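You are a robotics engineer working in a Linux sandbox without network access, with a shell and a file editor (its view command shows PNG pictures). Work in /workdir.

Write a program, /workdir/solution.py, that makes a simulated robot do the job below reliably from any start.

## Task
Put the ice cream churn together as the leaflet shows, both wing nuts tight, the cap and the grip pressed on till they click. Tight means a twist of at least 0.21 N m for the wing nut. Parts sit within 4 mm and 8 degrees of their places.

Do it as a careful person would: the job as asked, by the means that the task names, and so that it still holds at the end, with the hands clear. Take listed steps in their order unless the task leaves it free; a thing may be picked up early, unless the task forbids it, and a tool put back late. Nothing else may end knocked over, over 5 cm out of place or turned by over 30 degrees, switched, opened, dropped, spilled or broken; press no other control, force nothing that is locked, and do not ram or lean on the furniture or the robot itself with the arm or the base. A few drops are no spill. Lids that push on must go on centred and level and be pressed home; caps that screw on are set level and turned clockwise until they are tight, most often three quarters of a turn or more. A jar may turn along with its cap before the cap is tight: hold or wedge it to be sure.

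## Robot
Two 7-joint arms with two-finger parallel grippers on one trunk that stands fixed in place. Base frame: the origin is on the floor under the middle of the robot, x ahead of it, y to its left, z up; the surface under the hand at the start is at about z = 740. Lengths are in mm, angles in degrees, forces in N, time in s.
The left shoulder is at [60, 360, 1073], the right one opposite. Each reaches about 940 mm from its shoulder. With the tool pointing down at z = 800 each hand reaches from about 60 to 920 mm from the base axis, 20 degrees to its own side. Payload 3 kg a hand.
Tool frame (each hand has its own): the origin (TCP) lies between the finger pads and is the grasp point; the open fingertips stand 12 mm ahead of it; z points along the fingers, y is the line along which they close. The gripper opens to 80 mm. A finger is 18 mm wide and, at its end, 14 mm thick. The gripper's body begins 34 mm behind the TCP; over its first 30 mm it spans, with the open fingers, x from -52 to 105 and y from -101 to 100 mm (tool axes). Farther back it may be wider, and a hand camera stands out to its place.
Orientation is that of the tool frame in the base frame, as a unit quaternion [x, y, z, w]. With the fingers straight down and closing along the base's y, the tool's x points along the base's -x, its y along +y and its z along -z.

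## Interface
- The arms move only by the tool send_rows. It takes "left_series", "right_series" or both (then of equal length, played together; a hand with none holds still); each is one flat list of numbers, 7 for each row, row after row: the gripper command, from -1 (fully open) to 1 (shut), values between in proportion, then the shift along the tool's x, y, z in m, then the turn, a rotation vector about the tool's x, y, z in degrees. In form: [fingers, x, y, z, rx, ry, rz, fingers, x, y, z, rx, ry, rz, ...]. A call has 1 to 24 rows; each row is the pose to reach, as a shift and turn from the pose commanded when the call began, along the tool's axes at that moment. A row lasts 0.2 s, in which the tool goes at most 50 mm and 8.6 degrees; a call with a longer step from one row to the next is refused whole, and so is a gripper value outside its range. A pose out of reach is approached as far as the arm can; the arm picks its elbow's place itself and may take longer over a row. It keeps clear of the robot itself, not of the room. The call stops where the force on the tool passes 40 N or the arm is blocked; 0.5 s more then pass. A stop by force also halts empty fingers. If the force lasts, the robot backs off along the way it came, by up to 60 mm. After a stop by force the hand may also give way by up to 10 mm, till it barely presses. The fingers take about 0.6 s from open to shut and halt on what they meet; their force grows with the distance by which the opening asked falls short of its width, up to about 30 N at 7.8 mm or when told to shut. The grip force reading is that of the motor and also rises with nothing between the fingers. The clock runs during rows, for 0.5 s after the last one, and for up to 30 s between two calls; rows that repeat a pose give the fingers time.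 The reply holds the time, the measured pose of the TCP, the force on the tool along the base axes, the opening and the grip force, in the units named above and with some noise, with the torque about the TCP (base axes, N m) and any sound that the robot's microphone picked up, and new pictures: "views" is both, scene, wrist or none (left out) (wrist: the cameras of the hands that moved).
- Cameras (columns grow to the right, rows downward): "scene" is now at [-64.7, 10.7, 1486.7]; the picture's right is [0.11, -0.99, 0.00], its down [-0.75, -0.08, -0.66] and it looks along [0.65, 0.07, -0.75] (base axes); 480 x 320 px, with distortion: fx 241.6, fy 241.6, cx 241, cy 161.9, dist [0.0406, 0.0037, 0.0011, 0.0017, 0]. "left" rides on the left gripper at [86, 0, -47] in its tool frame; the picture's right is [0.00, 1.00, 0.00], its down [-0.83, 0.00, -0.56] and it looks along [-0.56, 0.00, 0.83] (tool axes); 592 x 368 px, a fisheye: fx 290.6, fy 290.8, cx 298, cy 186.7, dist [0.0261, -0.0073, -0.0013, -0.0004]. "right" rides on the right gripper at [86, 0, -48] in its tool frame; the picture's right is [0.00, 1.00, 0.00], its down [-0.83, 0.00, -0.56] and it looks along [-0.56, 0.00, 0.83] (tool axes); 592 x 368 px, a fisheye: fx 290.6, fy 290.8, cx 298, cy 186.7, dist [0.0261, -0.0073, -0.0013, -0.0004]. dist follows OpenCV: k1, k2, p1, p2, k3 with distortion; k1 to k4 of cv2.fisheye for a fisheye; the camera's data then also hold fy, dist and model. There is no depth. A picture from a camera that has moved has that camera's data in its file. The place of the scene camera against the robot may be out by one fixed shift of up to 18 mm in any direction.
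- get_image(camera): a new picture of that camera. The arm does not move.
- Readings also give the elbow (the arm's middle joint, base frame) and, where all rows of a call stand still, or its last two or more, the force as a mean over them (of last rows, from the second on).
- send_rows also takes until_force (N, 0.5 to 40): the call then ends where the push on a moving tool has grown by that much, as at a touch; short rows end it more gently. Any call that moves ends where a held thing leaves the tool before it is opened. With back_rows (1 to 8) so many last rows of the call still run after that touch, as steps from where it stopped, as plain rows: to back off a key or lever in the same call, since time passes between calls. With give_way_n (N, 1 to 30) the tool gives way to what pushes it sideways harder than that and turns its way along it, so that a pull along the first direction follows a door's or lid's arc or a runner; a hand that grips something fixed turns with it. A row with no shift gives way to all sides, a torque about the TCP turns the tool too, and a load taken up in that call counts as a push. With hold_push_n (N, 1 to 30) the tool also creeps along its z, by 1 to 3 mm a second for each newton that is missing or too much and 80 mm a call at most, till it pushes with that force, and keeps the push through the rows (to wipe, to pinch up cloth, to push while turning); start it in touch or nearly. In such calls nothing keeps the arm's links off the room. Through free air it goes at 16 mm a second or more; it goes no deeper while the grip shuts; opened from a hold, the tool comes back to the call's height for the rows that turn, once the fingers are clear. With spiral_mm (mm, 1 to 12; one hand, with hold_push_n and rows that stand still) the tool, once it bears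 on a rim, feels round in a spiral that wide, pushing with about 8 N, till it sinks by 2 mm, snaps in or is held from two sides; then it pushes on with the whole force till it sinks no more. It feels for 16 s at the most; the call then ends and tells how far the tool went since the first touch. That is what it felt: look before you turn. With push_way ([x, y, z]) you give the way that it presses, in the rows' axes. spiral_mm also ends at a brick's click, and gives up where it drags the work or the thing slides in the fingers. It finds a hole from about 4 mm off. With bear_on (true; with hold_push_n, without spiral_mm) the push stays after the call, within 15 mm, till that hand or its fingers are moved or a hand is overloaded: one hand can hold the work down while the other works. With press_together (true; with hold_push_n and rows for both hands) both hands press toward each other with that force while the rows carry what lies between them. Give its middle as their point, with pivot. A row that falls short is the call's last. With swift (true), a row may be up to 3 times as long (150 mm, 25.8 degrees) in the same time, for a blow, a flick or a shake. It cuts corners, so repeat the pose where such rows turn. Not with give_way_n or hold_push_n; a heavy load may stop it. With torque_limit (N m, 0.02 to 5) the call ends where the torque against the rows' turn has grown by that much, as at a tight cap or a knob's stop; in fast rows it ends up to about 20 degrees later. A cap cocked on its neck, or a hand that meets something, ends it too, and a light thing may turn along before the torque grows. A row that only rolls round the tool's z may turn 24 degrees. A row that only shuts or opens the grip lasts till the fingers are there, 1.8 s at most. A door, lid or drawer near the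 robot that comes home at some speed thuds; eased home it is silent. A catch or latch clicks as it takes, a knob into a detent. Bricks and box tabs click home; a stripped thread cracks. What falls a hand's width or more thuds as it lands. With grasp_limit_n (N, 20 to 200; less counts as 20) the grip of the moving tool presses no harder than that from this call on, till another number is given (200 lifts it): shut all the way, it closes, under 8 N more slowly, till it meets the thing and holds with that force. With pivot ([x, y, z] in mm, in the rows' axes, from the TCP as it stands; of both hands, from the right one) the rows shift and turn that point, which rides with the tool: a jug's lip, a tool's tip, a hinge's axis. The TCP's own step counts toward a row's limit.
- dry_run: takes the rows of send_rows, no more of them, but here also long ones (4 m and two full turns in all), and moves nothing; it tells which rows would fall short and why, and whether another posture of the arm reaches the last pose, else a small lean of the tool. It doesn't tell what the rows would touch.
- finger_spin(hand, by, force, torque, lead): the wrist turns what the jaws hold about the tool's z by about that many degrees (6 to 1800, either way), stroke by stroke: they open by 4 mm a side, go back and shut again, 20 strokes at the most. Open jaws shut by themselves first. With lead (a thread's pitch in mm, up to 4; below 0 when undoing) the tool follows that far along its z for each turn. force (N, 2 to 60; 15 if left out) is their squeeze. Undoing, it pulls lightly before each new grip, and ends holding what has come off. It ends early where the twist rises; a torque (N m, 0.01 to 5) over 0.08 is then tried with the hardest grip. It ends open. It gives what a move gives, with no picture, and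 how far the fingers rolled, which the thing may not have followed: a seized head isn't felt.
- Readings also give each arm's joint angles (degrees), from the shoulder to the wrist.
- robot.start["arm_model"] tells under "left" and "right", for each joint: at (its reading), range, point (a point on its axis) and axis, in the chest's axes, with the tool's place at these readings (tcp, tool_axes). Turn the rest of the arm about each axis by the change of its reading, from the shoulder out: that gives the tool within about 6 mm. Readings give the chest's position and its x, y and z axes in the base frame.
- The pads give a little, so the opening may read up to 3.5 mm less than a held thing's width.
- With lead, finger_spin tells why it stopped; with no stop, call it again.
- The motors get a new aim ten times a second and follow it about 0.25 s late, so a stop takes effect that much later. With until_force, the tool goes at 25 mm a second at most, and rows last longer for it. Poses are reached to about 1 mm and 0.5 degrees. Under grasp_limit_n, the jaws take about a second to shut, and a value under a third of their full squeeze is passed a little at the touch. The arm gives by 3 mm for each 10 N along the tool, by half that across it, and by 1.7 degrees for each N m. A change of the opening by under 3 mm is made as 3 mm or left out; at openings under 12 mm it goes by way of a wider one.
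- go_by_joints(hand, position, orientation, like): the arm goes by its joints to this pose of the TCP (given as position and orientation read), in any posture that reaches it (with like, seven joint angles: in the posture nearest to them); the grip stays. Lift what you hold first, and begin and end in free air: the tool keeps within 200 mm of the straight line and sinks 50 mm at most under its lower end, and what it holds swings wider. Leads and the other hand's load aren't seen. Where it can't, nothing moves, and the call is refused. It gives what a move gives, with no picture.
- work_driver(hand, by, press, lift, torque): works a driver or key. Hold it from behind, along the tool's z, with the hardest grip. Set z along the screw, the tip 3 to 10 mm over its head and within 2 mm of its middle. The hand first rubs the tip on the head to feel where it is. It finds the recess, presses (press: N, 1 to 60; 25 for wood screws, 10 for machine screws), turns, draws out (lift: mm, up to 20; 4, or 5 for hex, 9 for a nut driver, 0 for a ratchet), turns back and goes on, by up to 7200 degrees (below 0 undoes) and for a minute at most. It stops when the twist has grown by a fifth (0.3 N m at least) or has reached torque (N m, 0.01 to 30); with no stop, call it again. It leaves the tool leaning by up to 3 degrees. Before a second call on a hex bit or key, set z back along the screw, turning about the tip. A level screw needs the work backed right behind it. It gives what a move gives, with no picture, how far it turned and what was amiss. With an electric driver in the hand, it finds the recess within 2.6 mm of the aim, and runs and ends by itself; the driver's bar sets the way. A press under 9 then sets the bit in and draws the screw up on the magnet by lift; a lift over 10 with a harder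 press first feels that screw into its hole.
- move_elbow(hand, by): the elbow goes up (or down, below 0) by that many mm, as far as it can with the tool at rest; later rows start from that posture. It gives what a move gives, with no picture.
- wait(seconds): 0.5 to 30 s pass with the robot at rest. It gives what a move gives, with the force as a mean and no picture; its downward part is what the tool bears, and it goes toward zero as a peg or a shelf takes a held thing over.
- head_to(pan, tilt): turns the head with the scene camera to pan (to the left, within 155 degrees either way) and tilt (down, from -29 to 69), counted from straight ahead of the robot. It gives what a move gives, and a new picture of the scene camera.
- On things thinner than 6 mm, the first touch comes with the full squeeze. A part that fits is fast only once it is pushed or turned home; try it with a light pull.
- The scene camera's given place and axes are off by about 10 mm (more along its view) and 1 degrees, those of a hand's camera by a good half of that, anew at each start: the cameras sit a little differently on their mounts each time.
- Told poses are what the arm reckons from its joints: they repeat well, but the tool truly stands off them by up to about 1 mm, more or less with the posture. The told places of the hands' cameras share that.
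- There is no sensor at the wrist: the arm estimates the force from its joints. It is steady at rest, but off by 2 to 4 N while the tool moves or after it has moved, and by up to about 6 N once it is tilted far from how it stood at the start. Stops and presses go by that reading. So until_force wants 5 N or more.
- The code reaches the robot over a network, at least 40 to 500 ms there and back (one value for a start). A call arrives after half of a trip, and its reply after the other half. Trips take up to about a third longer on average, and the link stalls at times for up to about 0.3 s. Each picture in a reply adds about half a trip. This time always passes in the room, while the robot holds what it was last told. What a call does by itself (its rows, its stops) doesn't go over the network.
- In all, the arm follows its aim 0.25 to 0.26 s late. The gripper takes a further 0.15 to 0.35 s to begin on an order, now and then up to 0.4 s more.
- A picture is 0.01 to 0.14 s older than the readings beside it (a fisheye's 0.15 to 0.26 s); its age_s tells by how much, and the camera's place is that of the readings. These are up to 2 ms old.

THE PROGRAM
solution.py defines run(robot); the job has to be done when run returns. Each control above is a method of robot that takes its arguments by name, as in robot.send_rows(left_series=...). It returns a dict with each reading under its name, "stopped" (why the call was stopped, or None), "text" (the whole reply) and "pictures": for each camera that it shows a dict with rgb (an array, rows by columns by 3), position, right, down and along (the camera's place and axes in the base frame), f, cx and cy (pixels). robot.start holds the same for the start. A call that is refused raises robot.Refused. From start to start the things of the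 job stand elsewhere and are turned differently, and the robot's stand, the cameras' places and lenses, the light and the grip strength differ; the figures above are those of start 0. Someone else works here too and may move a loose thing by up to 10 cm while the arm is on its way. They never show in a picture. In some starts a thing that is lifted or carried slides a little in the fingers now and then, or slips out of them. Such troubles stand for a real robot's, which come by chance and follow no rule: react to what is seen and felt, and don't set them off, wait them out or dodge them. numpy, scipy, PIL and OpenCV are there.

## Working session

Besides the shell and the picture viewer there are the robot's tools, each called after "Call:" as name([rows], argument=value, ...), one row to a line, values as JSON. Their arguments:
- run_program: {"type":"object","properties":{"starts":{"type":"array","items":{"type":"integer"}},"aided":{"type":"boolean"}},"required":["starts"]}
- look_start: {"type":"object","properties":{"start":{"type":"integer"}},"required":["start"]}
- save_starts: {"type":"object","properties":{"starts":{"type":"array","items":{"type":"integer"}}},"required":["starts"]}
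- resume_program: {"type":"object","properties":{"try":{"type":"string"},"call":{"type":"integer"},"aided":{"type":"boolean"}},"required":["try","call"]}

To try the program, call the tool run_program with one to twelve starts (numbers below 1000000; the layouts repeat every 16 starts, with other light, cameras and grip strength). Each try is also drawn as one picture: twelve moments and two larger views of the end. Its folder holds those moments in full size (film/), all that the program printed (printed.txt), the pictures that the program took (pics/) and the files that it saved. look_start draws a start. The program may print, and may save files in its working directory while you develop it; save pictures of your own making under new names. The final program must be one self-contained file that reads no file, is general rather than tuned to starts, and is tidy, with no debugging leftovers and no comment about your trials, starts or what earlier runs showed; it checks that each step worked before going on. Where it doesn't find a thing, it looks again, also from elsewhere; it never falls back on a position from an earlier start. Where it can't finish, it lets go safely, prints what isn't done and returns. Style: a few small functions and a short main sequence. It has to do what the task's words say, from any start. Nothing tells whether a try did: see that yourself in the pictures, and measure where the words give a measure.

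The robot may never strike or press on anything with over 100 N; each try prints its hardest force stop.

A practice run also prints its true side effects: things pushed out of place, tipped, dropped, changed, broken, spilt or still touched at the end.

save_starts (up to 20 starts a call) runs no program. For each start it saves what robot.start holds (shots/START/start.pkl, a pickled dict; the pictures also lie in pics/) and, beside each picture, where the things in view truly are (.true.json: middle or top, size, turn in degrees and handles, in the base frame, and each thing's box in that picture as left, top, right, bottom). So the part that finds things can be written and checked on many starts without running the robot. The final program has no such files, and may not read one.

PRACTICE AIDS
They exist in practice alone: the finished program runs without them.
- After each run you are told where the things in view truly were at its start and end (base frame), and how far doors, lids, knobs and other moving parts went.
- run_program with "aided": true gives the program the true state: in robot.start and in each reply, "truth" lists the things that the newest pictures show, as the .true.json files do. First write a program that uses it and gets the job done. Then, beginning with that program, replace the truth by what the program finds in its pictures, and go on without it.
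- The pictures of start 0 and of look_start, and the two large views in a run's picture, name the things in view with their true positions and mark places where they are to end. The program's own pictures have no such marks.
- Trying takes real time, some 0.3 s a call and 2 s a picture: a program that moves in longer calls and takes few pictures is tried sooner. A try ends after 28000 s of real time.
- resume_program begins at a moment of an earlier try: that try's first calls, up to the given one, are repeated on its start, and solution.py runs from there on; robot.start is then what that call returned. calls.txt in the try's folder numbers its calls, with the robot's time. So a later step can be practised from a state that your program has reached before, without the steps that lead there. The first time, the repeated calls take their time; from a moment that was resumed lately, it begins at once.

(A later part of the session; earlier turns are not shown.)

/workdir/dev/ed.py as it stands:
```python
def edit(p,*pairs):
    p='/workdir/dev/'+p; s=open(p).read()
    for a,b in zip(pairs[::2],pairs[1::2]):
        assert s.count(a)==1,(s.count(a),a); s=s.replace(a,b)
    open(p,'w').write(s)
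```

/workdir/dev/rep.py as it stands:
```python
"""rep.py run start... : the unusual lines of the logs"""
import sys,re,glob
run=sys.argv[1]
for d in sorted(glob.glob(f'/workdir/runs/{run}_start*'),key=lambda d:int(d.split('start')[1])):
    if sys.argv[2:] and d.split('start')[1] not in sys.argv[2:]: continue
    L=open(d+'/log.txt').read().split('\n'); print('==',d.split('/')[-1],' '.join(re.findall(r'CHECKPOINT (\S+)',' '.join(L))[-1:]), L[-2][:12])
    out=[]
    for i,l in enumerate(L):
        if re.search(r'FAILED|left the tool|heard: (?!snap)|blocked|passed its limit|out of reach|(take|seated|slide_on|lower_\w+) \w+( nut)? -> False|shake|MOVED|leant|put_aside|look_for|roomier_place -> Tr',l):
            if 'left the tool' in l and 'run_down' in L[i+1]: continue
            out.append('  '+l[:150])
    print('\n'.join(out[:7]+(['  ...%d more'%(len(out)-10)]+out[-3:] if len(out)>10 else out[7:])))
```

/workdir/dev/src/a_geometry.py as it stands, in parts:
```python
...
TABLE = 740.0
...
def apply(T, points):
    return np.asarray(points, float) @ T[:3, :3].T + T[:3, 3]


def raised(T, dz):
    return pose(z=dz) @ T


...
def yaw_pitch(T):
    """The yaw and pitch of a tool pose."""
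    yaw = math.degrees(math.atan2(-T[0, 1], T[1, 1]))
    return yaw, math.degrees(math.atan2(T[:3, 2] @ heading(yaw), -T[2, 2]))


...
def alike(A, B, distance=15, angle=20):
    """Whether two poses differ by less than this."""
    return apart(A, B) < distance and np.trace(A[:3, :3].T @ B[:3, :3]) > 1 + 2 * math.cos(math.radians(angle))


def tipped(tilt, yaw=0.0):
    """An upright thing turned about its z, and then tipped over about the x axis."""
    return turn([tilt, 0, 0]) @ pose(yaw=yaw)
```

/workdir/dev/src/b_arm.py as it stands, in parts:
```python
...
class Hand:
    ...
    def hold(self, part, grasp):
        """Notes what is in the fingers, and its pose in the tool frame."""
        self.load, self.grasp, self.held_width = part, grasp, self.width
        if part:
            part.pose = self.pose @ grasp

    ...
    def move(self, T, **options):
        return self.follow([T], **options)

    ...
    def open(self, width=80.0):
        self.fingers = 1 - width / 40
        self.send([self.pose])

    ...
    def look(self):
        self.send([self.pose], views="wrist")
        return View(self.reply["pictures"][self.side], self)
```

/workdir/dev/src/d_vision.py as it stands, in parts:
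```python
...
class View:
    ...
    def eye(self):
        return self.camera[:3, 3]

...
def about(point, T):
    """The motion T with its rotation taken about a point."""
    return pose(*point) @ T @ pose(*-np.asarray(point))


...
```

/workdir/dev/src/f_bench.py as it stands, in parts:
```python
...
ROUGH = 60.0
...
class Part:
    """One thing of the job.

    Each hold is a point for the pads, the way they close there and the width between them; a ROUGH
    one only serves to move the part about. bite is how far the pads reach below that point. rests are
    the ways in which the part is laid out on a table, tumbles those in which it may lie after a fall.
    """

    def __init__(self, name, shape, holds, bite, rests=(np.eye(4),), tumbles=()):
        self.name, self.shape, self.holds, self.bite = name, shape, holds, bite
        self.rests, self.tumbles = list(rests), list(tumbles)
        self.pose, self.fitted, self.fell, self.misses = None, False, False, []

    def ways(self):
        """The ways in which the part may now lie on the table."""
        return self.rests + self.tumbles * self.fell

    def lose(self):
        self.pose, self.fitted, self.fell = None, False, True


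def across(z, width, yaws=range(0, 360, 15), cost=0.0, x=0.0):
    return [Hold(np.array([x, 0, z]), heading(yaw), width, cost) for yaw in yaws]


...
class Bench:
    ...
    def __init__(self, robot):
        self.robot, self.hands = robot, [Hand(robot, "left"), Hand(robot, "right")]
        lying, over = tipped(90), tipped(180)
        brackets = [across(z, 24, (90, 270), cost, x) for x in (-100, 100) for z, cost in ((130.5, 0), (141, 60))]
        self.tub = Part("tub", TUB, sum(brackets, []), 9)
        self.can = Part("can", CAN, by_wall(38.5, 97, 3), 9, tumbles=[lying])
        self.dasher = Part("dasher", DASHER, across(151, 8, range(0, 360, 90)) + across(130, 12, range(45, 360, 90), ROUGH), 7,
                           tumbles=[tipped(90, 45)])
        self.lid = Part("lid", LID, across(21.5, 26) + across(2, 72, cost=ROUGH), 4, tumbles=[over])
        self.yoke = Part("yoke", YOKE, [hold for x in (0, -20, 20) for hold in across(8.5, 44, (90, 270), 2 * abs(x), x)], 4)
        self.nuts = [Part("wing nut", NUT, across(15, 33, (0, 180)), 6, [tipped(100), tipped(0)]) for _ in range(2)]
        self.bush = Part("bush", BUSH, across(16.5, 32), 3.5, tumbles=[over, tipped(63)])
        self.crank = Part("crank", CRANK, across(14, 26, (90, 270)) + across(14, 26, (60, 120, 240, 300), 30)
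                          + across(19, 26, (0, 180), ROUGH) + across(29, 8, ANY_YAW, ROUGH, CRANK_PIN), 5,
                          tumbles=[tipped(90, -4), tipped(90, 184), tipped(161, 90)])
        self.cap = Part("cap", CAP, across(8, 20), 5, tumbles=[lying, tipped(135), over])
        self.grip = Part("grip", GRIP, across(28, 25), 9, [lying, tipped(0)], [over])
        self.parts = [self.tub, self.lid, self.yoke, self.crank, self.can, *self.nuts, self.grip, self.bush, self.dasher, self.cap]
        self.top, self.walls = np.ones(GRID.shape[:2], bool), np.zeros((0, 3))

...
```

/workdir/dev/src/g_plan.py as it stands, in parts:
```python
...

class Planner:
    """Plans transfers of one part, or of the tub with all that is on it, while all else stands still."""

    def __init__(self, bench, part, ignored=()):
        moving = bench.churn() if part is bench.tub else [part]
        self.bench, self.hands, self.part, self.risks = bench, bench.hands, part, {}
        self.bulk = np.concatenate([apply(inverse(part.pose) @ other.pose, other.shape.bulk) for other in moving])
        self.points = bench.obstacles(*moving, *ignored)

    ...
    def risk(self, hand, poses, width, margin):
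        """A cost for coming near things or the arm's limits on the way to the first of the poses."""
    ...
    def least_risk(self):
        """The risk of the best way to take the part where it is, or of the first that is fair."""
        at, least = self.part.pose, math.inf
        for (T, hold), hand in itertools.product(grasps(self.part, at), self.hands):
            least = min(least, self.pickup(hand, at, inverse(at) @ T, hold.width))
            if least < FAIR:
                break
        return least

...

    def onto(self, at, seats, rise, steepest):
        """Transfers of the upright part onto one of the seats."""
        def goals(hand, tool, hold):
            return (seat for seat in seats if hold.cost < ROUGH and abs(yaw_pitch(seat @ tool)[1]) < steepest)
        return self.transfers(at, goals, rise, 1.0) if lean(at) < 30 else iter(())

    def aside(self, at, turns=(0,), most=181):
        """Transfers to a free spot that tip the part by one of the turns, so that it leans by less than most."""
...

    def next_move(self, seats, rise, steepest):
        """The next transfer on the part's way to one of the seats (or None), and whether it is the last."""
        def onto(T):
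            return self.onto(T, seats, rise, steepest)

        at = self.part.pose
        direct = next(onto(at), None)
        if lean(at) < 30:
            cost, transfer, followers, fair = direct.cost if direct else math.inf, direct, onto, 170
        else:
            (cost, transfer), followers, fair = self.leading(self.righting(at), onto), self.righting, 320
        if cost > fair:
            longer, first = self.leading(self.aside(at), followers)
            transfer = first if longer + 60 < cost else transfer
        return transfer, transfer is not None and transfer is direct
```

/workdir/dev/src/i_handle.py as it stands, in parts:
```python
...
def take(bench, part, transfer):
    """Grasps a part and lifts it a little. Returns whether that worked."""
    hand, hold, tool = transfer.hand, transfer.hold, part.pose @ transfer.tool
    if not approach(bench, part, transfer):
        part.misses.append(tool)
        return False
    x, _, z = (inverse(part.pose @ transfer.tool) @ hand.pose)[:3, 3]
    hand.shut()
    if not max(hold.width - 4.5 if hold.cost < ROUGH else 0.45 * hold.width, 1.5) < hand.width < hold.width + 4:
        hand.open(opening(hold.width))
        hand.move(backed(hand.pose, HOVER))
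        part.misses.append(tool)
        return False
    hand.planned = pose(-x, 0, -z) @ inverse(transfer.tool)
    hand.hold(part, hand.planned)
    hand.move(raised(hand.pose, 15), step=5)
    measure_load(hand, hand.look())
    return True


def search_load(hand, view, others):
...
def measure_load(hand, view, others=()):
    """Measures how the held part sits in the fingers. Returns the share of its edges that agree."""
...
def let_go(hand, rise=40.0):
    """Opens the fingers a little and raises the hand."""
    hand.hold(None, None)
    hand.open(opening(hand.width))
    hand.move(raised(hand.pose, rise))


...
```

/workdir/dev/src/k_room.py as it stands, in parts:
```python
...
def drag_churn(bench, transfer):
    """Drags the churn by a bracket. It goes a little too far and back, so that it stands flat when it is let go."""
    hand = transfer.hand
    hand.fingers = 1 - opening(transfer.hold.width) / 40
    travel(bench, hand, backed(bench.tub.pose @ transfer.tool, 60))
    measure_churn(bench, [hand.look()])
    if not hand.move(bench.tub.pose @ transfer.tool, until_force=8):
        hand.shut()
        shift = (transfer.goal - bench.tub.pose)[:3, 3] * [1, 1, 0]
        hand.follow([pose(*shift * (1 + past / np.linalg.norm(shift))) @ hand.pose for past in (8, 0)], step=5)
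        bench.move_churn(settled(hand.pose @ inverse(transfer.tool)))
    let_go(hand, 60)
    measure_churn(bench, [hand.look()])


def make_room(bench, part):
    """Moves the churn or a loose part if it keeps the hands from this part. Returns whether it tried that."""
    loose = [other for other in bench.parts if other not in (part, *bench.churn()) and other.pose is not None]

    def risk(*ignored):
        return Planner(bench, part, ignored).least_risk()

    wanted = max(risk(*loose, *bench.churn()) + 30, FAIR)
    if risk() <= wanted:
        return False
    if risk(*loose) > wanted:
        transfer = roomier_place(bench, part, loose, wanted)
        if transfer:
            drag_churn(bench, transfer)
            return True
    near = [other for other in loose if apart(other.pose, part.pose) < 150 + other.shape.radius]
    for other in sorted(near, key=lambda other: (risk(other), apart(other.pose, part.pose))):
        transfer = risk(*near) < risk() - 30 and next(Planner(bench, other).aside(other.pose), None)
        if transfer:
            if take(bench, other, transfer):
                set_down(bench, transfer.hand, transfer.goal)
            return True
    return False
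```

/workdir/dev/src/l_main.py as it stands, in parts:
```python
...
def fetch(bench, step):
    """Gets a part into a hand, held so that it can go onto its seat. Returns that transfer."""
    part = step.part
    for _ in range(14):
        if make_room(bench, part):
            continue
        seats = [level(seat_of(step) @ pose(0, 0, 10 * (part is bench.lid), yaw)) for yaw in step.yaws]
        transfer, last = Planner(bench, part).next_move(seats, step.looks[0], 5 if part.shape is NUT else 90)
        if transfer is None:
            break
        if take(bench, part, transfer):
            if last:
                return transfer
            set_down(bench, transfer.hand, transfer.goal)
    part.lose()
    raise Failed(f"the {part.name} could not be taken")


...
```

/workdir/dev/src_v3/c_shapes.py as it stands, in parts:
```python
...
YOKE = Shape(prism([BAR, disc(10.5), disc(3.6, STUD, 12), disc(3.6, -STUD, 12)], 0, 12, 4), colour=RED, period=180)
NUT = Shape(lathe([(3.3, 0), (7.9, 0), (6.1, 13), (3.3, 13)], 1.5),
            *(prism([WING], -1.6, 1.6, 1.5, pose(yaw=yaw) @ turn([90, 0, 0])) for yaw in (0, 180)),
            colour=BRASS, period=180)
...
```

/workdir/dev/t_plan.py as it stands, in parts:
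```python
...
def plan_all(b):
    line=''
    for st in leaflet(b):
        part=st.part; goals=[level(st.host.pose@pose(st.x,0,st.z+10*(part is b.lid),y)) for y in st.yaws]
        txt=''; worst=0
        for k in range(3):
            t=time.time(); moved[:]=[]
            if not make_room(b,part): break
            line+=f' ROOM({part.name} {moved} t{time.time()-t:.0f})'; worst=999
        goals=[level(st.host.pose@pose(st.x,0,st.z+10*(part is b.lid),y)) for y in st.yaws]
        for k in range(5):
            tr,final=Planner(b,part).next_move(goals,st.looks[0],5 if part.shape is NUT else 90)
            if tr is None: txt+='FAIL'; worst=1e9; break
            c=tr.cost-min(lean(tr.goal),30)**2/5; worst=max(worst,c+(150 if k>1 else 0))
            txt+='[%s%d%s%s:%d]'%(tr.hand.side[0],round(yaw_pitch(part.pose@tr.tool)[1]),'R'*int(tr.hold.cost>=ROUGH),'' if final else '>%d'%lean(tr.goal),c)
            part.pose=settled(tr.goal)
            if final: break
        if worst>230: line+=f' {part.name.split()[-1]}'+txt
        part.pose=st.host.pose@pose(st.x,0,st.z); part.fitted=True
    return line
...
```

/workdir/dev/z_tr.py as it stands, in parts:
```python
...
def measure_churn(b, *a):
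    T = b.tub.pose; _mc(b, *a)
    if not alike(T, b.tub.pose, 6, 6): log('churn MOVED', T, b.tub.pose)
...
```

Call:
run_program(starts=[51,57,67,73])

```text
start 51: the program ran to its end; ended at 741 s after 286 calls; force stops 0; side effects: none; picture: runs/044_start51/film.png
truly, at the start (base frame, mm): churn tub middle [715.0, 212.0, 822.0], turned -85.0 degrees; cream can middle [914.0, 255.0, 792.0], turned 168.0 degrees; churn dasher middle [795.0, 524.0, 824.0], turned -131.0 degrees; can lid middle [597.0, 453.0, 752.0], turned -2.0 degrees; churn yoke middle [571.0, -283.0, 746.0], turned -103.0 degrees; bearing bush middle [807.0, 385.0, 750.0], turned 95.0 degrees; churn crank middle [602.0, -90.0, 759.0], turned -58.0 degrees; wing nut middle [871.0, 73.0, 746.0], turned -127.0 degrees; wing nut middle [591.0, 96.0, 746.0], turned 73.0 degrees; shaft cap middle [877.0, -294.0, 748.0], turned 47.0 degrees; crank grip middle [705.0, -204.0, 752.0], turned 143.0 degrees
truly, at the end (base frame, mm): churn tub middle [690.0, 415.0, 822.0], turned -86.0 degrees; cream can middle [689.0, 416.0, 806.0], turned -70.0 degrees; churn dasher middle [689.0, 416.0, 842.0], turned -87.0 degrees; can lid middle [689.0, 415.0, 865.0], turned -27.0 degrees; churn yoke middle [690.0, 415.0, 886.0], turned -86.0 degrees; bearing bush middle [807.0, 385.0, 750.0], turned 95.0 degrees; churn crank middle [602.0, -90.0, 759.0], turned -58.0 degrees; wing nut middle [872.0, 79.0, 746.0], turned -157.0 degrees; wing nut middle [591.0, 96.0, 746.0], turned 73.0 degrees; shaft cap middle [877.0, -294.0, 748.0], turned 47.0 degrees; crank grip middle [705.0, -204.0, 752.0], turned 143.0 degrees
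Stopped: the wing nut could not be taken. Not done: wing nut, wing nut, bush, crank, cap, grip

start 57: the program ran to its end; ended at 1579 s after 708 calls; force stops 0; side effects: none; picture: runs/044_start57/film.png
truly, at the start (base frame, mm): churn tub middle [650.0, 118.0, 822.0], turned 174.0 degrees; cream can middle [802.0, 343.0, 792.0], turned 148.0 degrees; churn dasher middle [749.0, 546.0, 824.0], turned 98.0 degrees; can lid middle [493.0, 422.0, 752.0], turned 53.0 degrees; churn yoke middle [457.0, -1.0, 746.0], turned 109.0 degrees; bearing bush middle [849.0, 134.0, 750.0], turned -8.0 degrees; churn crank middle [699.0, -128.0, 759.0], turned -20.0 degrees; wing nut middle [747.0, -40.0, 746.0], turned 147.0 degrees; wing nut middle [840.0, 0.0, 746.0], turned 84.0 degrees; shaft cap middle [776.0, -223.0, 748.0], turned -24.0 degrees; crank grip middle [604.0, -215.0, 752.0], turned -100.0 degrees
truly, at the end (base frame, mm): churn tub middle [593.0, 164.0, 822.0], turned -160.0 degrees; cream can middle [594.0, 164.0, 806.0], turned 135.0 degrees; churn dasher middle [594.0, 164.0, 842.0], turned 112.0 degrees; can lid middle [594.0, 164.0, 865.0], turned 43.0 degrees; churn yoke middle [593.0, 163.0, 886.0], turned -160.0 degrees; bearing bush middle [594.0, 164.0, 890.0], turned -172.0 degrees; churn crank middle [568.0, 154.0, 919.0], turned -159.0 degrees; wing nut middle [682.0, 196.0, 902.0], turned 65.0 degrees; wing nut middle [504.0, 131.0, 902.0], turned -33.0 degrees; shaft cap middle [594.0, 164.0, 927.0], turned -5.0 degrees; crank grip middle [540.0, 143.0, 927.0], turned -34.0 degrees

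start 67: the program ran to its end; ended at 1560 s after 691 calls; force stops 0; side effects: none; picture: runs/044_start67/film.png
truly, at the start (base frame, mm): churn tub middle [715.0, 212.0, 822.0], turned -85.0 degrees; cream can middle [914.0, 255.0, 792.0], turned 168.0 degrees; churn dasher middle [795.0, 525.0, 824.0], turned -131.0 degrees; can lid middle [596.0, 454.0, 752.0], turned -2.0 degrees; churn yoke middle [571.0, -283.0, 746.0], turned -103.0 degrees; bearing bush middle [807.0, 386.0, 750.0], turned 95.0 degrees; churn crank middle [602.0, -89.0, 759.0], turned -58.0 degrees; wing nut middle [871.0, 74.0, 746.0], turned -127.0 degrees; wing nut middle [591.0, 96.0, 746.0], turned 73.0 degrees; shaft cap middle [877.0, -293.0, 748.0], turned 47.0 degrees; crank grip middle [705.0, -203.0, 752.0], turned 143.0 degrees
truly, at the end (base frame, mm): churn tub middle [724.0, 278.0, 822.0], turned -89.0 degrees; cream can middle [724.0, 277.0, 806.0], turned 71.0 degrees; can lid middle [725.0, 277.0, 865.0], turned -31.0 degrees; churn yoke middle [724.0, 277.0, 886.0], turned 91.0 degrees; bearing bush middle [725.0, 277.0, 890.0], turned 125.0 degrees; churn crank middle [727.0, 249.0, 918.0], turned -88.0 degrees; wing nut middle [725.0, 183.0, 902.0], turned -137.0 degrees; wing nut middle [722.0, 373.0, 902.0], turned 42.0 degrees; shaft cap middle [726.0, 277.0, 927.0], turned 169.0 degrees; crank grip middle [728.0, 219.0, 926.0], turned 124.0 degrees

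start 73: the program ran to its end; ended at 1398 s after 678 calls; force stops 0; side effects: none; picture: runs/044_start73/film.png
truly, at the start (base frame, mm): churn tub middle [650.0, 118.0, 822.0], turned 174.0 degrees; cream can middle [802.0, 343.0, 792.0], turned 148.0 degrees; churn dasher middle [749.0, 546.0, 824.0], turned 98.0 degrees; can lid middle [493.0, 422.0, 752.0], turned 53.0 degrees; churn yoke middle [457.0, -1.0, 746.0], turned 109.0 degrees; bearing bush middle [849.0, 134.0, 750.0], turned -8.0 degrees; churn crank middle [699.0, -128.0, 759.0], turned -20.0 degrees; wing nut middle [747.0, -40.0, 746.0], turned 147.0 degrees; wing nut middle [840.0, 0.0, 746.0], turned 84.0 degrees; shaft cap middle [776.0, -223.0, 748.0], turned -24.0 degrees; crank grip middle [604.0, -215.0, 752.0], turned -100.0 degrees
truly, at the end (base frame, mm): churn tub middle [611.0, 94.0, 822.0], turned 138.0 degrees; cream can middle [612.0, 94.0, 806.0], turned 77.0 degrees; can lid middle [612.0, 93.0, 865.0], turned -22.0 degrees; churn yoke middle [611.0, 93.0, 886.0], turned 137.0 degrees; bearing bush middle [612.0, 93.0, 890.0], turned -121.0 degrees; churn crank middle [592.0, 113.0, 919.0], turned 136.0 degrees; wing nut middle [681.0, 30.0, 902.0], turned 176.0 degrees; wing nut middle [541.0, 158.0, 902.0], turned -119.0 degrees; shaft cap middle [612.0, 93.0, 927.0], turned -6.0 degrees; crank grip middle [570.0, 134.0, 927.0], turned -134.0 degrees
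```

```bash
cd /workdir/dev; grep -v '   >' ../runs/044_start51/log.txt | sed -n '/CHECKPOINT yoke/,$p' | grep -v 'measure_load' | head -60 | cut -c1-150; for s in 57 67 73; do echo == $s; grep -E 'roomier|drag_churn|make_room|MOVED' ../runs/044_start$s/log.txt | cut -c1-150; done; python3 rep.py 044 57 67 73
```

```text
343 #157 v55 CHECKPOINT yoke2 real 479
343 #157 v55 roomier_place wing nut -> Tr(left yp[-85.  -0.] w24 goal<720.0 292.0 740.0 y-85.2 l0.0>) c12
381 #161 v56 shut 23.90
389 #165 v57 drag_churn -> None <721.3 288.4 740.4 y-85.3 l0.0>
389 #165 v57 make_room wing nut -> True real 118
389 #165 v57 plan wing nut <879.4 66.8 746.8 y-127.8 l100.0> (Tr(left yp[ 30. -45.] w28 goal<448.1 -73.9 748.2 y60.0 l100.0>) c483 False)
407 #167 v58 find_again wing nut -> True <879.9 67.6 746.9 y-127.4 l100.0>
414 #171 v60 approach wing nut -> True <879.1 67.3 749.5 y-127.3 l100.0>
415 #172 v60 shut 12.50
418 #174 v60 take wing nut -> False w 41.60
418 #174 v60 roomier_place wing nut -> Tr(left yp[-85.   0.] w24 goal<688.0 356.0 740.0 y-85.3 l0.0>) c14
457 #178 v61 shut 23.90
465 #182 v62 drag_churn -> None <690.6 351.4 740.2 y-86.2 l0.0>
465 #182 v62 make_room wing nut -> True real 107
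465 #182 v62 plan wing nut <879.1 67.3 749.5 y-127.3 l100.0> (None False)
465 #182 v62 place FAILED the wing nut could not be taken
473 #185 v64 seated left -> False
492 #194 v68 find -> None
492 #194 v68 look_for -> None <875.8 69.2 748.9 y-158.6 l100.0>
492 #194 v68 roomier_place wing nut -> Tr(left yp[-86.  -0.] w24 goal<688.0 420.0 740.0 y-85.7 l0.0>) c18
534 #199 v69 shut 23.90
542 #203 v70 drag_churn -> None <691.2 415.9 740.2 y-86.5 l0.0>
542 #203 v70 make_room wing nut -> True real 78
542 #203 v70 plan wing nut <875.8 69.2 748.9 y-158.6 l100.0> (None False)
542 #203 v70 place FAILED the wing nut could not be taken
551 #206 v72 seated left -> False
570 #215 v76 find -> None
570 #215 v76 look_for -> None <875.5 68.9 748.9 y-158.3 l100.0>
570 #215 v76 plan wing nut <875.5 68.9 748.9 y-158.3 l100.0> (None False)
570 #215 v76 place FAILED the wing nut could not be taken
583 #219 v78 seated left -> False
603 #228 v82 find -> None
603 #228 v82 look_for -> None <875.2 69.2 749.1 y-158.1 l100.0>
603 #228 v82 plan wing nut <875.2 69.2 749.1 y-158.1 l100.0> (None False)
603 #228 v82 place FAILED the wing nut could not be taken
614 #232 v84 seated left -> False
634 #241 v88 find -> None
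634 #241 v88 look_for -> None <875.2 68.8 748.8 y-157.9 l100.0>
634 #241 v88 plan wing nut <875.2 68.8 748.8 y-157.9 l100.0> (None False)
634 #241 v88 place FAILED the wing nut could not be taken
647 #245 v90 seated left -> False
668 #255 v94 find -> None
668 #255 v94 look_for -> None <874.5 69.0 748.9 y-158.9 l100.0>
668 #255 v94 plan wing nut <874.5 69.0 748.9 y-158.9 l100.0> (None False)
668 #255 v94 place FAILED the wing nut could not be taken
680 #259 v96 seated left -> False
699 #268 v100 find -> None
699 #268 v100 look_for -> None <874.3 69.0 749.4 y-159.0 l100.0>
699 #268 v100 plan wing nut <874.3 69.0 749.4 y-159.0 l100.0> (None False)
699 #268 v100 place FAILED the wing nut could not be taken
710 #272 v102 seated left -> False
730 #281 v106 find -> None
730 #281 v106 look_for -> None <875.3 69.2 748.9 y-157.9 l100.0>
730 #281 v106 plan wing nut <875.3 69.2 748.9 y-157.9 l100.0> (None False)
730 #281 v106 place FAILED the wing nut could not be taken
== 57
408 #168 v58 roomier_place wing nut -> Tr(left yp[-6.  0.] w24 goal<656.0 164.0 740.0 y173.5 l0.0>) c8
449 #178 v60 drag_churn FAILED the churn is not where it was
608 #230 v76 churn MOVED <656.6 160.1 740.0 y174.3 l0.0> <659.7 146.5 739.4 y-179.9 l0.0>
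1148 #511 v126 roomier_place bush -> Tr(left yp[9. 0.] w24 goal<624.0 196.0 740.0 y-171.1 l0.0>) c71
1175 #519 v128 churn MOVED <624.5 194.4 740.0 y-170.0 l0.0> <629.2 173.1 740.1 y-159.9 l0.0>
1175 #519 v128 drag_churn -> None <629.2 173.1 740.1 y-159.9 l0.0>
1175 #519 v128 make_room bush -> True real 51
1175 #519 v128 roomier_place bush -> Tr(right yp[20.  0.] w24 goal<592.0 164.0 740.0 y-159.9 l0.0>) c72
1210 #529 v130 drag_churn -> None <593.2 162.9 739.7 y-160.0 l0.0>
1210 #529 v130 make_room bush -> True real 52
== 67
432 #174 v61 roomier_place wing nut -> Tr(left yp[-85.   0.] w24 goal<720.0 292.0 740.0 y-84.9 l0.0>) c12
481 #182 v63 drag_churn -> None <720.6 285.3 740.0 y-85.0 l0.0>
481 #182 v63 make_room wing nut -> True real 115
== 73
1045 #506 v126 roomier_place bush -> Tr(left yp[-27.   0.] w24 goal<592.0 68.0 740.0 y152.8 l0.0>) c65
1081 #514 v128 churn MOVED <594.5 69.3 740.0 y151.6 l0.0> <610.4 94.9 740.2 y136.9 l0.0>
1081 #514 v128 drag_churn -> None <610.4 94.9 740.2 y136.9 l0.0>
1081 #514 v128 make_room bush -> True real 70
== 044_start57 grip7 1566 #702 v1
  408 #168 v58 take wing nut -> False w 41.80
  449 #178 v60 drag_churn FAILED the churn is not where it was
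  449 #178 v60 place FAILED the churn is not where it was
  482 #183 v61 take wing nut -> False w 45.70
  482 #184 v61    > send_rows  right hand out of reach, approached as far as the arm can: row 8 (row 8: the arm is stretched; short by 1.0 mm and 4.0 de
  608 #230 v76 churn MOVED <656.6 160.1 740.0 y174.3 l0.0> <659.7 146.5 739.4 y-179.9 l0.0>
  925 #387 v104    > send_rows  left hand out of reach, approached as far as the arm can: row 7 (row 7: the arm is stretched; short by 2.0 mm and 4.0 de
  928 #388 v104    > send_rows  left hand out of reach, approached as far as the arm can: row 2 (row 2: the arm is stretched; short by 3.0 mm and 7.0 de
  929 #389 v104    > send_rows  left hand out of reach, approached as far as the arm can: row 4 (row 4: the arm is stretched; short by 12.0 mm and 0.0 d
  1175 #519 v128 churn MOVED <624.5 194.4 740.0 y-170.0 l0.0> <629.2 173.1 740.1 y-159.9 l0.0>
== 044_start67 grip7 1549 #686 v1
  353 #139 v50 sight FAILED the churn is not where it was
  353 #139 v50 place FAILED the churn is not where it was
  371 #146 v51 put_aside left -> None
  513 #192 v67    > send_rows  left hand out of reach, approached as far as the arm can: row 7 (row 7: the arm is stretched; short by 4.0 mm and 2.0 deg
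  517 #193 v67    > send_rows  left hand out of reach, approached as far as the arm can: row 1 (row 1: the arm is stretched; short by 7.0 mm and 4.0 deg
  518 #194 v67    > send_rows  left hand out of reach, approached as far as the arm can: row 1 (row 1: the arm is stretched; short by 7.0 mm and 4.0 deg
  519 #195 v67    > send_rows  left hand out of reach, approached as far as the arm can: row 1 (row 1: the arm is stretched; short by 7.0 mm and 4.0 deg
  520 #196 v67    > send_rows  left hand out of reach, approached as far as the arm can: row 1 (row 1: the arm is stretched; short by 7.0 mm and 4.0 deg
  522 #197 v67    > send_rows  left hand out of reach, approached as far as the arm can: row 6 (row 6: the arm is stretched; short by 21.0 mm and 0.0 de
  566 #209 v69 take wing nut -> False w 45.70
== 044_start73 grip7 1388 #673 v1
  387 #168 v59    > send_rows  right hand out of reach, approached as far as the arm can: row 14 (row 14: the arm is stretched; short by 7.0 mm and 3.0 
  392 #169 v59    > send_rows  right hand out of reach, approached as far as the arm can: row 1 (row 1: the arm is stretched; short by 14.0 mm and 5.0 d
  393 #170 v59    > send_rows  right hand out of reach, approached as far as the arm can: row 4 (row 4: the arm is stretched; short by 11.0 mm and 0.0 d
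  444 #182 v61 take wing nut -> False w 45.80
  1081 #514 v128 churn MOVED <594.5 69.3 740.0 y151.6 l0.0> <610.4 94.9 740.2 y136.9 l0.0>
```

```bash
cd /workdir/dev; grep -B9 -A3 'sight FAILED' ../runs/044_start67/log.txt | cut -c1-170; grep -B6 -A2 'drag_churn FAILED' ../runs/044_start57/log.txt | cut -c1-170; python3 sv.py 440 3 '044_67/tub,<:48' 'tub,<:49' 'tub,<:50' '044_57/tub,yoke,<:59' 'tub,yoke,<:60' 61
```

```text
318 #127 v45 place -> True
318 #127 v45 CHECKPOINT lid1 real 411
318 #127 v45 plan yoke <570.8 -282.2 740.8 y77.0 l0.0> (Tr(left yp[-85.  20.] w44 goal<714.5 212.5 879.8 y95.1 l0.0>) c93 True)
326 #129 v46 find_again yoke -> True <570.7 -281.5 740.1 y77.2 l0.0>
335 #133 v48 approach yoke -> True <570.5 -282.2 739.5 y77.2 l0.0>
337 #134 v48 shut 43.80
340 #136 v49 measure_load left -> 0.91 [7.92, -0.11, 17.67, -31.0, -0.12, -177.16]
340 #136 v49 take yoke -> True w 43.80
353 #139 v50 measure_load left -> 0.87 [7.98, -0.45, 17.65, -31.14, 0.11, -177.17]
353 #139 v50 sight FAILED the churn is not where it was
353 #139 v50 place FAILED the churn is not where it was
363 #142 v51 measure_load left -> 0.92 [7.9, -0.13, 17.47, -31.06, 0.15, -177.2]
371 #146 v51 set_down left -> None
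395 #161 v56 find_again wing nut -> True <829.8 1.4 747.0 y84.3 l100.0>
403 #165 v58 approach wing nut -> True <829.3 -0.1 748.1 y84.2 l100.0>
405 #166 v58 shut 12.60
408 #168 v58 take wing nut -> False w 41.80
408 #168 v58 roomier_place wing nut -> Tr(left yp[-6.  0.] w24 goal<656.0 164.0 740.0 y173.5 l0.0>) c8
442 #174 v59 shut 23.80
449 #178 v60 drag_churn FAILED the churn is not where it was
449 #178 v60 place FAILED the churn is not where it was
449 #178 v60 plan wing nut <829.3 -0.1 748.1 y84.2 l100.0> (Tr(right yp[120. -30.] w33 goal<474.2 1.7 748.2 y30.0 l100.0>) c342 False)
```

View /tmp/a.png

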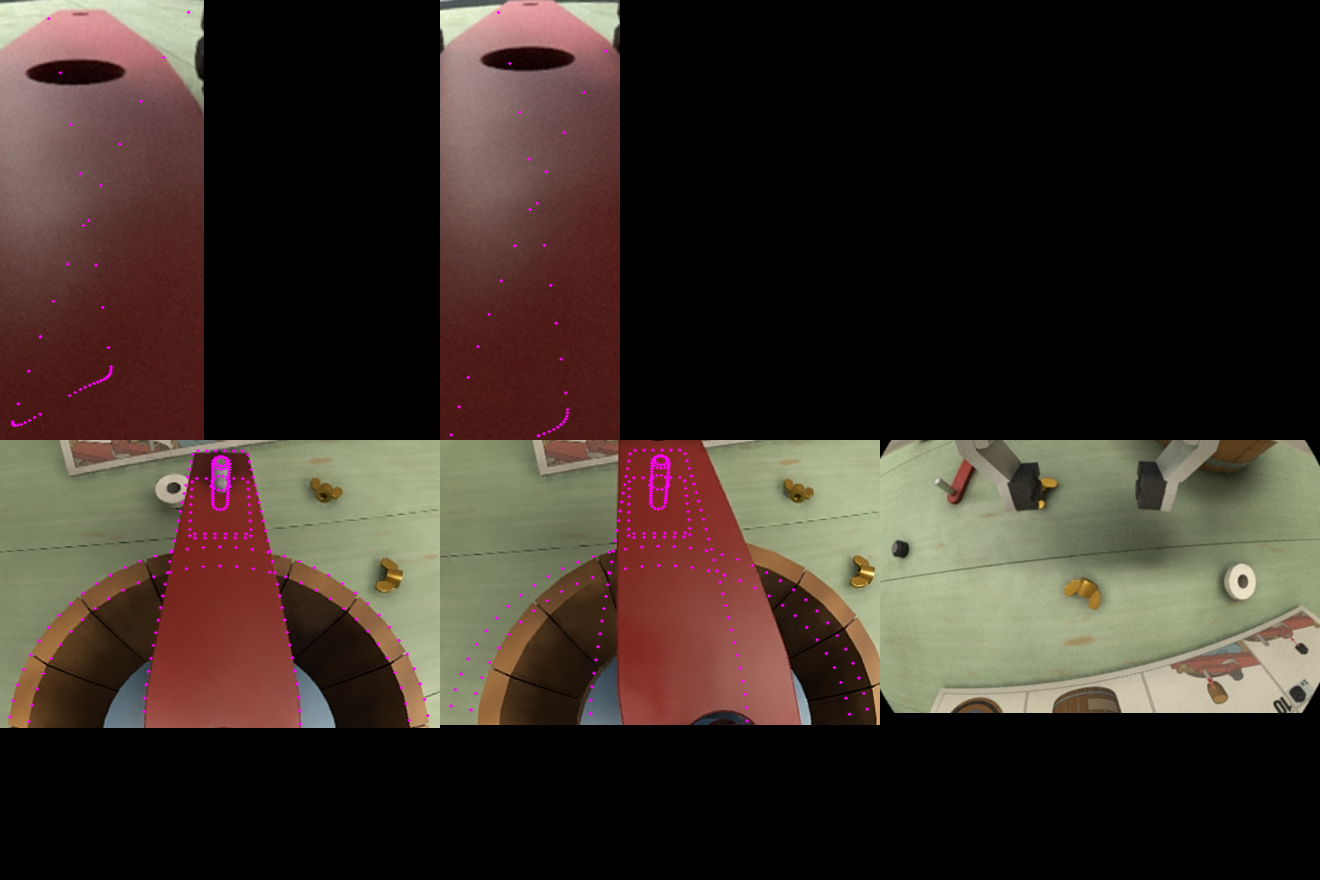

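```bash
cd /workdir/dev; python3 sv.py 592 2 '044_57/59' 60
```

```text
(no output)
```

View /tmp/a.png

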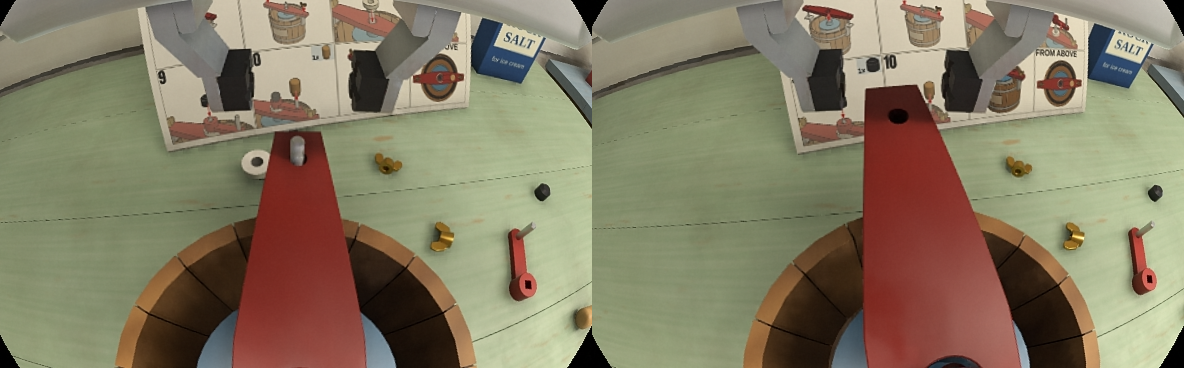

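```bash
cd /workdir/dev; python3 - <<'E'
from ed import edit
edit('src/k_room.py','''    let_go(hand, 60)
    measure_churn(bench, [hand.look()])
''','''    hand.open()
    hand.move(raised(hand.pose, 60))
    measure_churn(bench, [hand.look()])
''','''        transfer = risk(*near) < risk() - 30 and next(Planner(bench, other).aside(other.pose), None)
''','''        transfer = risk(*near) < risk() - 30 and next(Planner(bench, other).aside(on_table(other)), None)
''')
edit('src/i_handle.py','''    if not max(hold.width - 4.5 if hold.cost < ROUGH else 0.45 * hold.width, 1.5) < hand.width < hold.width + 4:
''','''    if not (max(hold.width - 4.5, 1.5) if hold.cost < ROUGH else 0.3 * hold.width) < hand.width < hold.width + 4:
''','''    measure_load(hand, hand.look())
    return True
''','''    if hold.cost < ROUGH:
        measure_load(hand, hand.look())
    return True
''','''    measure_load(hand, hand.look())
    goal = raised(goal, TABLE''','''    measure_load(hand, hand.look())
    if not alike(part.pose, goal, 15, 12):
        goal, part.fell = part.pose, True
    goal = raised(goal, TABLE''')
edit('src/g_plan.py','''class Planner:''','''def on_table(part):
    """A part's pose, with its foot just on the table if it was measured about there."""
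    over = apply(part.pose, part.shape.points)[:, 2].min() - TABLE
    return raised(part.pose, -over) if over < 5 else part.pose


class Planner:''','at, least = self.part.pose, math.inf','at, least = on_table(self.part), math.inf','''        at = self.part.pose
        direct''','''        at = on_table(self.part)
        direct''','''    def onto(self, at, seats, rise, steepest):''','''    def onto(self, at, seats, rise):''','''            return (seat for seat in seats if hold.cost < ROUGH and abs(yaw_pitch(seat @ tool)[1]) < steepest)
''','''            return (seat for seat in seats if hold.cost < ROUGH and least < yaw_pitch(seat @ tool)[1] < most)

        least, most = self.part.pitches
''','def next_move(self, seats, rise, steepest):','def next_move(self, seats, rise):','self.onto(T, seats, rise, steepest)','self.onto(T, seats, rise)')
edit('src/l_main.py','step.looks[0], 5 if part.shape is NUT else 90)','step.looks[0])')
edit('t_plan.py','st.looks[0],5 if part.shape is NUT else 90)','st.looks[0])')
edit('src/f_bench.py','''    one only serves to move the part about. bite is how far the pads reach below that point. rests are
    the ways in which the part is laid out on a table, tumbles those in which it may lie after a fall.
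''','''    one only serves to move the part about. bite is how far the pads reach below that point. rests are
    the ways in which the part is laid out on a table, tumbles those in which it may lie after a fall.
    While the part is put in its place, the tool's pitch has to be within pitches.
''','''rests=(np.eye(4),), tumbles=()):
        self.name, self.shape, self.holds, self.bite = name, shape, holds, bite
''','''rests=(np.eye(4),), tumbles=(), pitches=(-90, 90)):
        self.name, self.shape, self.holds, self.bite, self.pitches = name, shape, holds, bite, pitches
''','''        self.yoke = Part("yoke", YOKE, [hold for x in (0, -20, 20) for hold in across(8.5, 44, (90, 270), 2 * abs(x), x)], 4)
''','''        waist = [across(8.5, 44, (90, 270), 2 * abs(x), x) for x in (0, -20, 20)]
        self.yoke = Part("yoke", YOKE, sum(waist, []), 4, pitches=(-90, 12))
''','[tipped(100), tipped(0)]) for _','[tipped(100), tipped(0)], pitches=(-5, 5)) for _')
E
./mk.sh; grep -h 'plan yoke' ../runs/0[34]*/log.txt | grep True | sed 's/.*yp\[ *[-0-9.]* *\([-0-9.]*\)\].*/\1/' | sort | uniq -c; timeout 550 ./par.sh t_plan.py 3 9 8 12
```

```text
      5 -0.
     11 -10.
      2 -15.
      2 -20.
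     15 0.
      4 20.
3 tub [715. 213.]  ROOM(wing nut [('churn', 'left', 0, [100.0, 0.0, 130.5], [5.0, 79.0], 12)] t67) nut[l-45R>100:301][l30>20:147][l0:11] t108
9 tub [650. 118.]  nut[r30R>100:265][r30>19:227][r0:30] ROOM(bush [('churn', 'left', 0, [-100, 0, 141], [-26.0, 78.0], 68)] t23) bush[l-20:165] t73
8 tub [620.  98.]  grip[l20>10:231][l0:9] t29
12 tub [671.  53.]  t49
```

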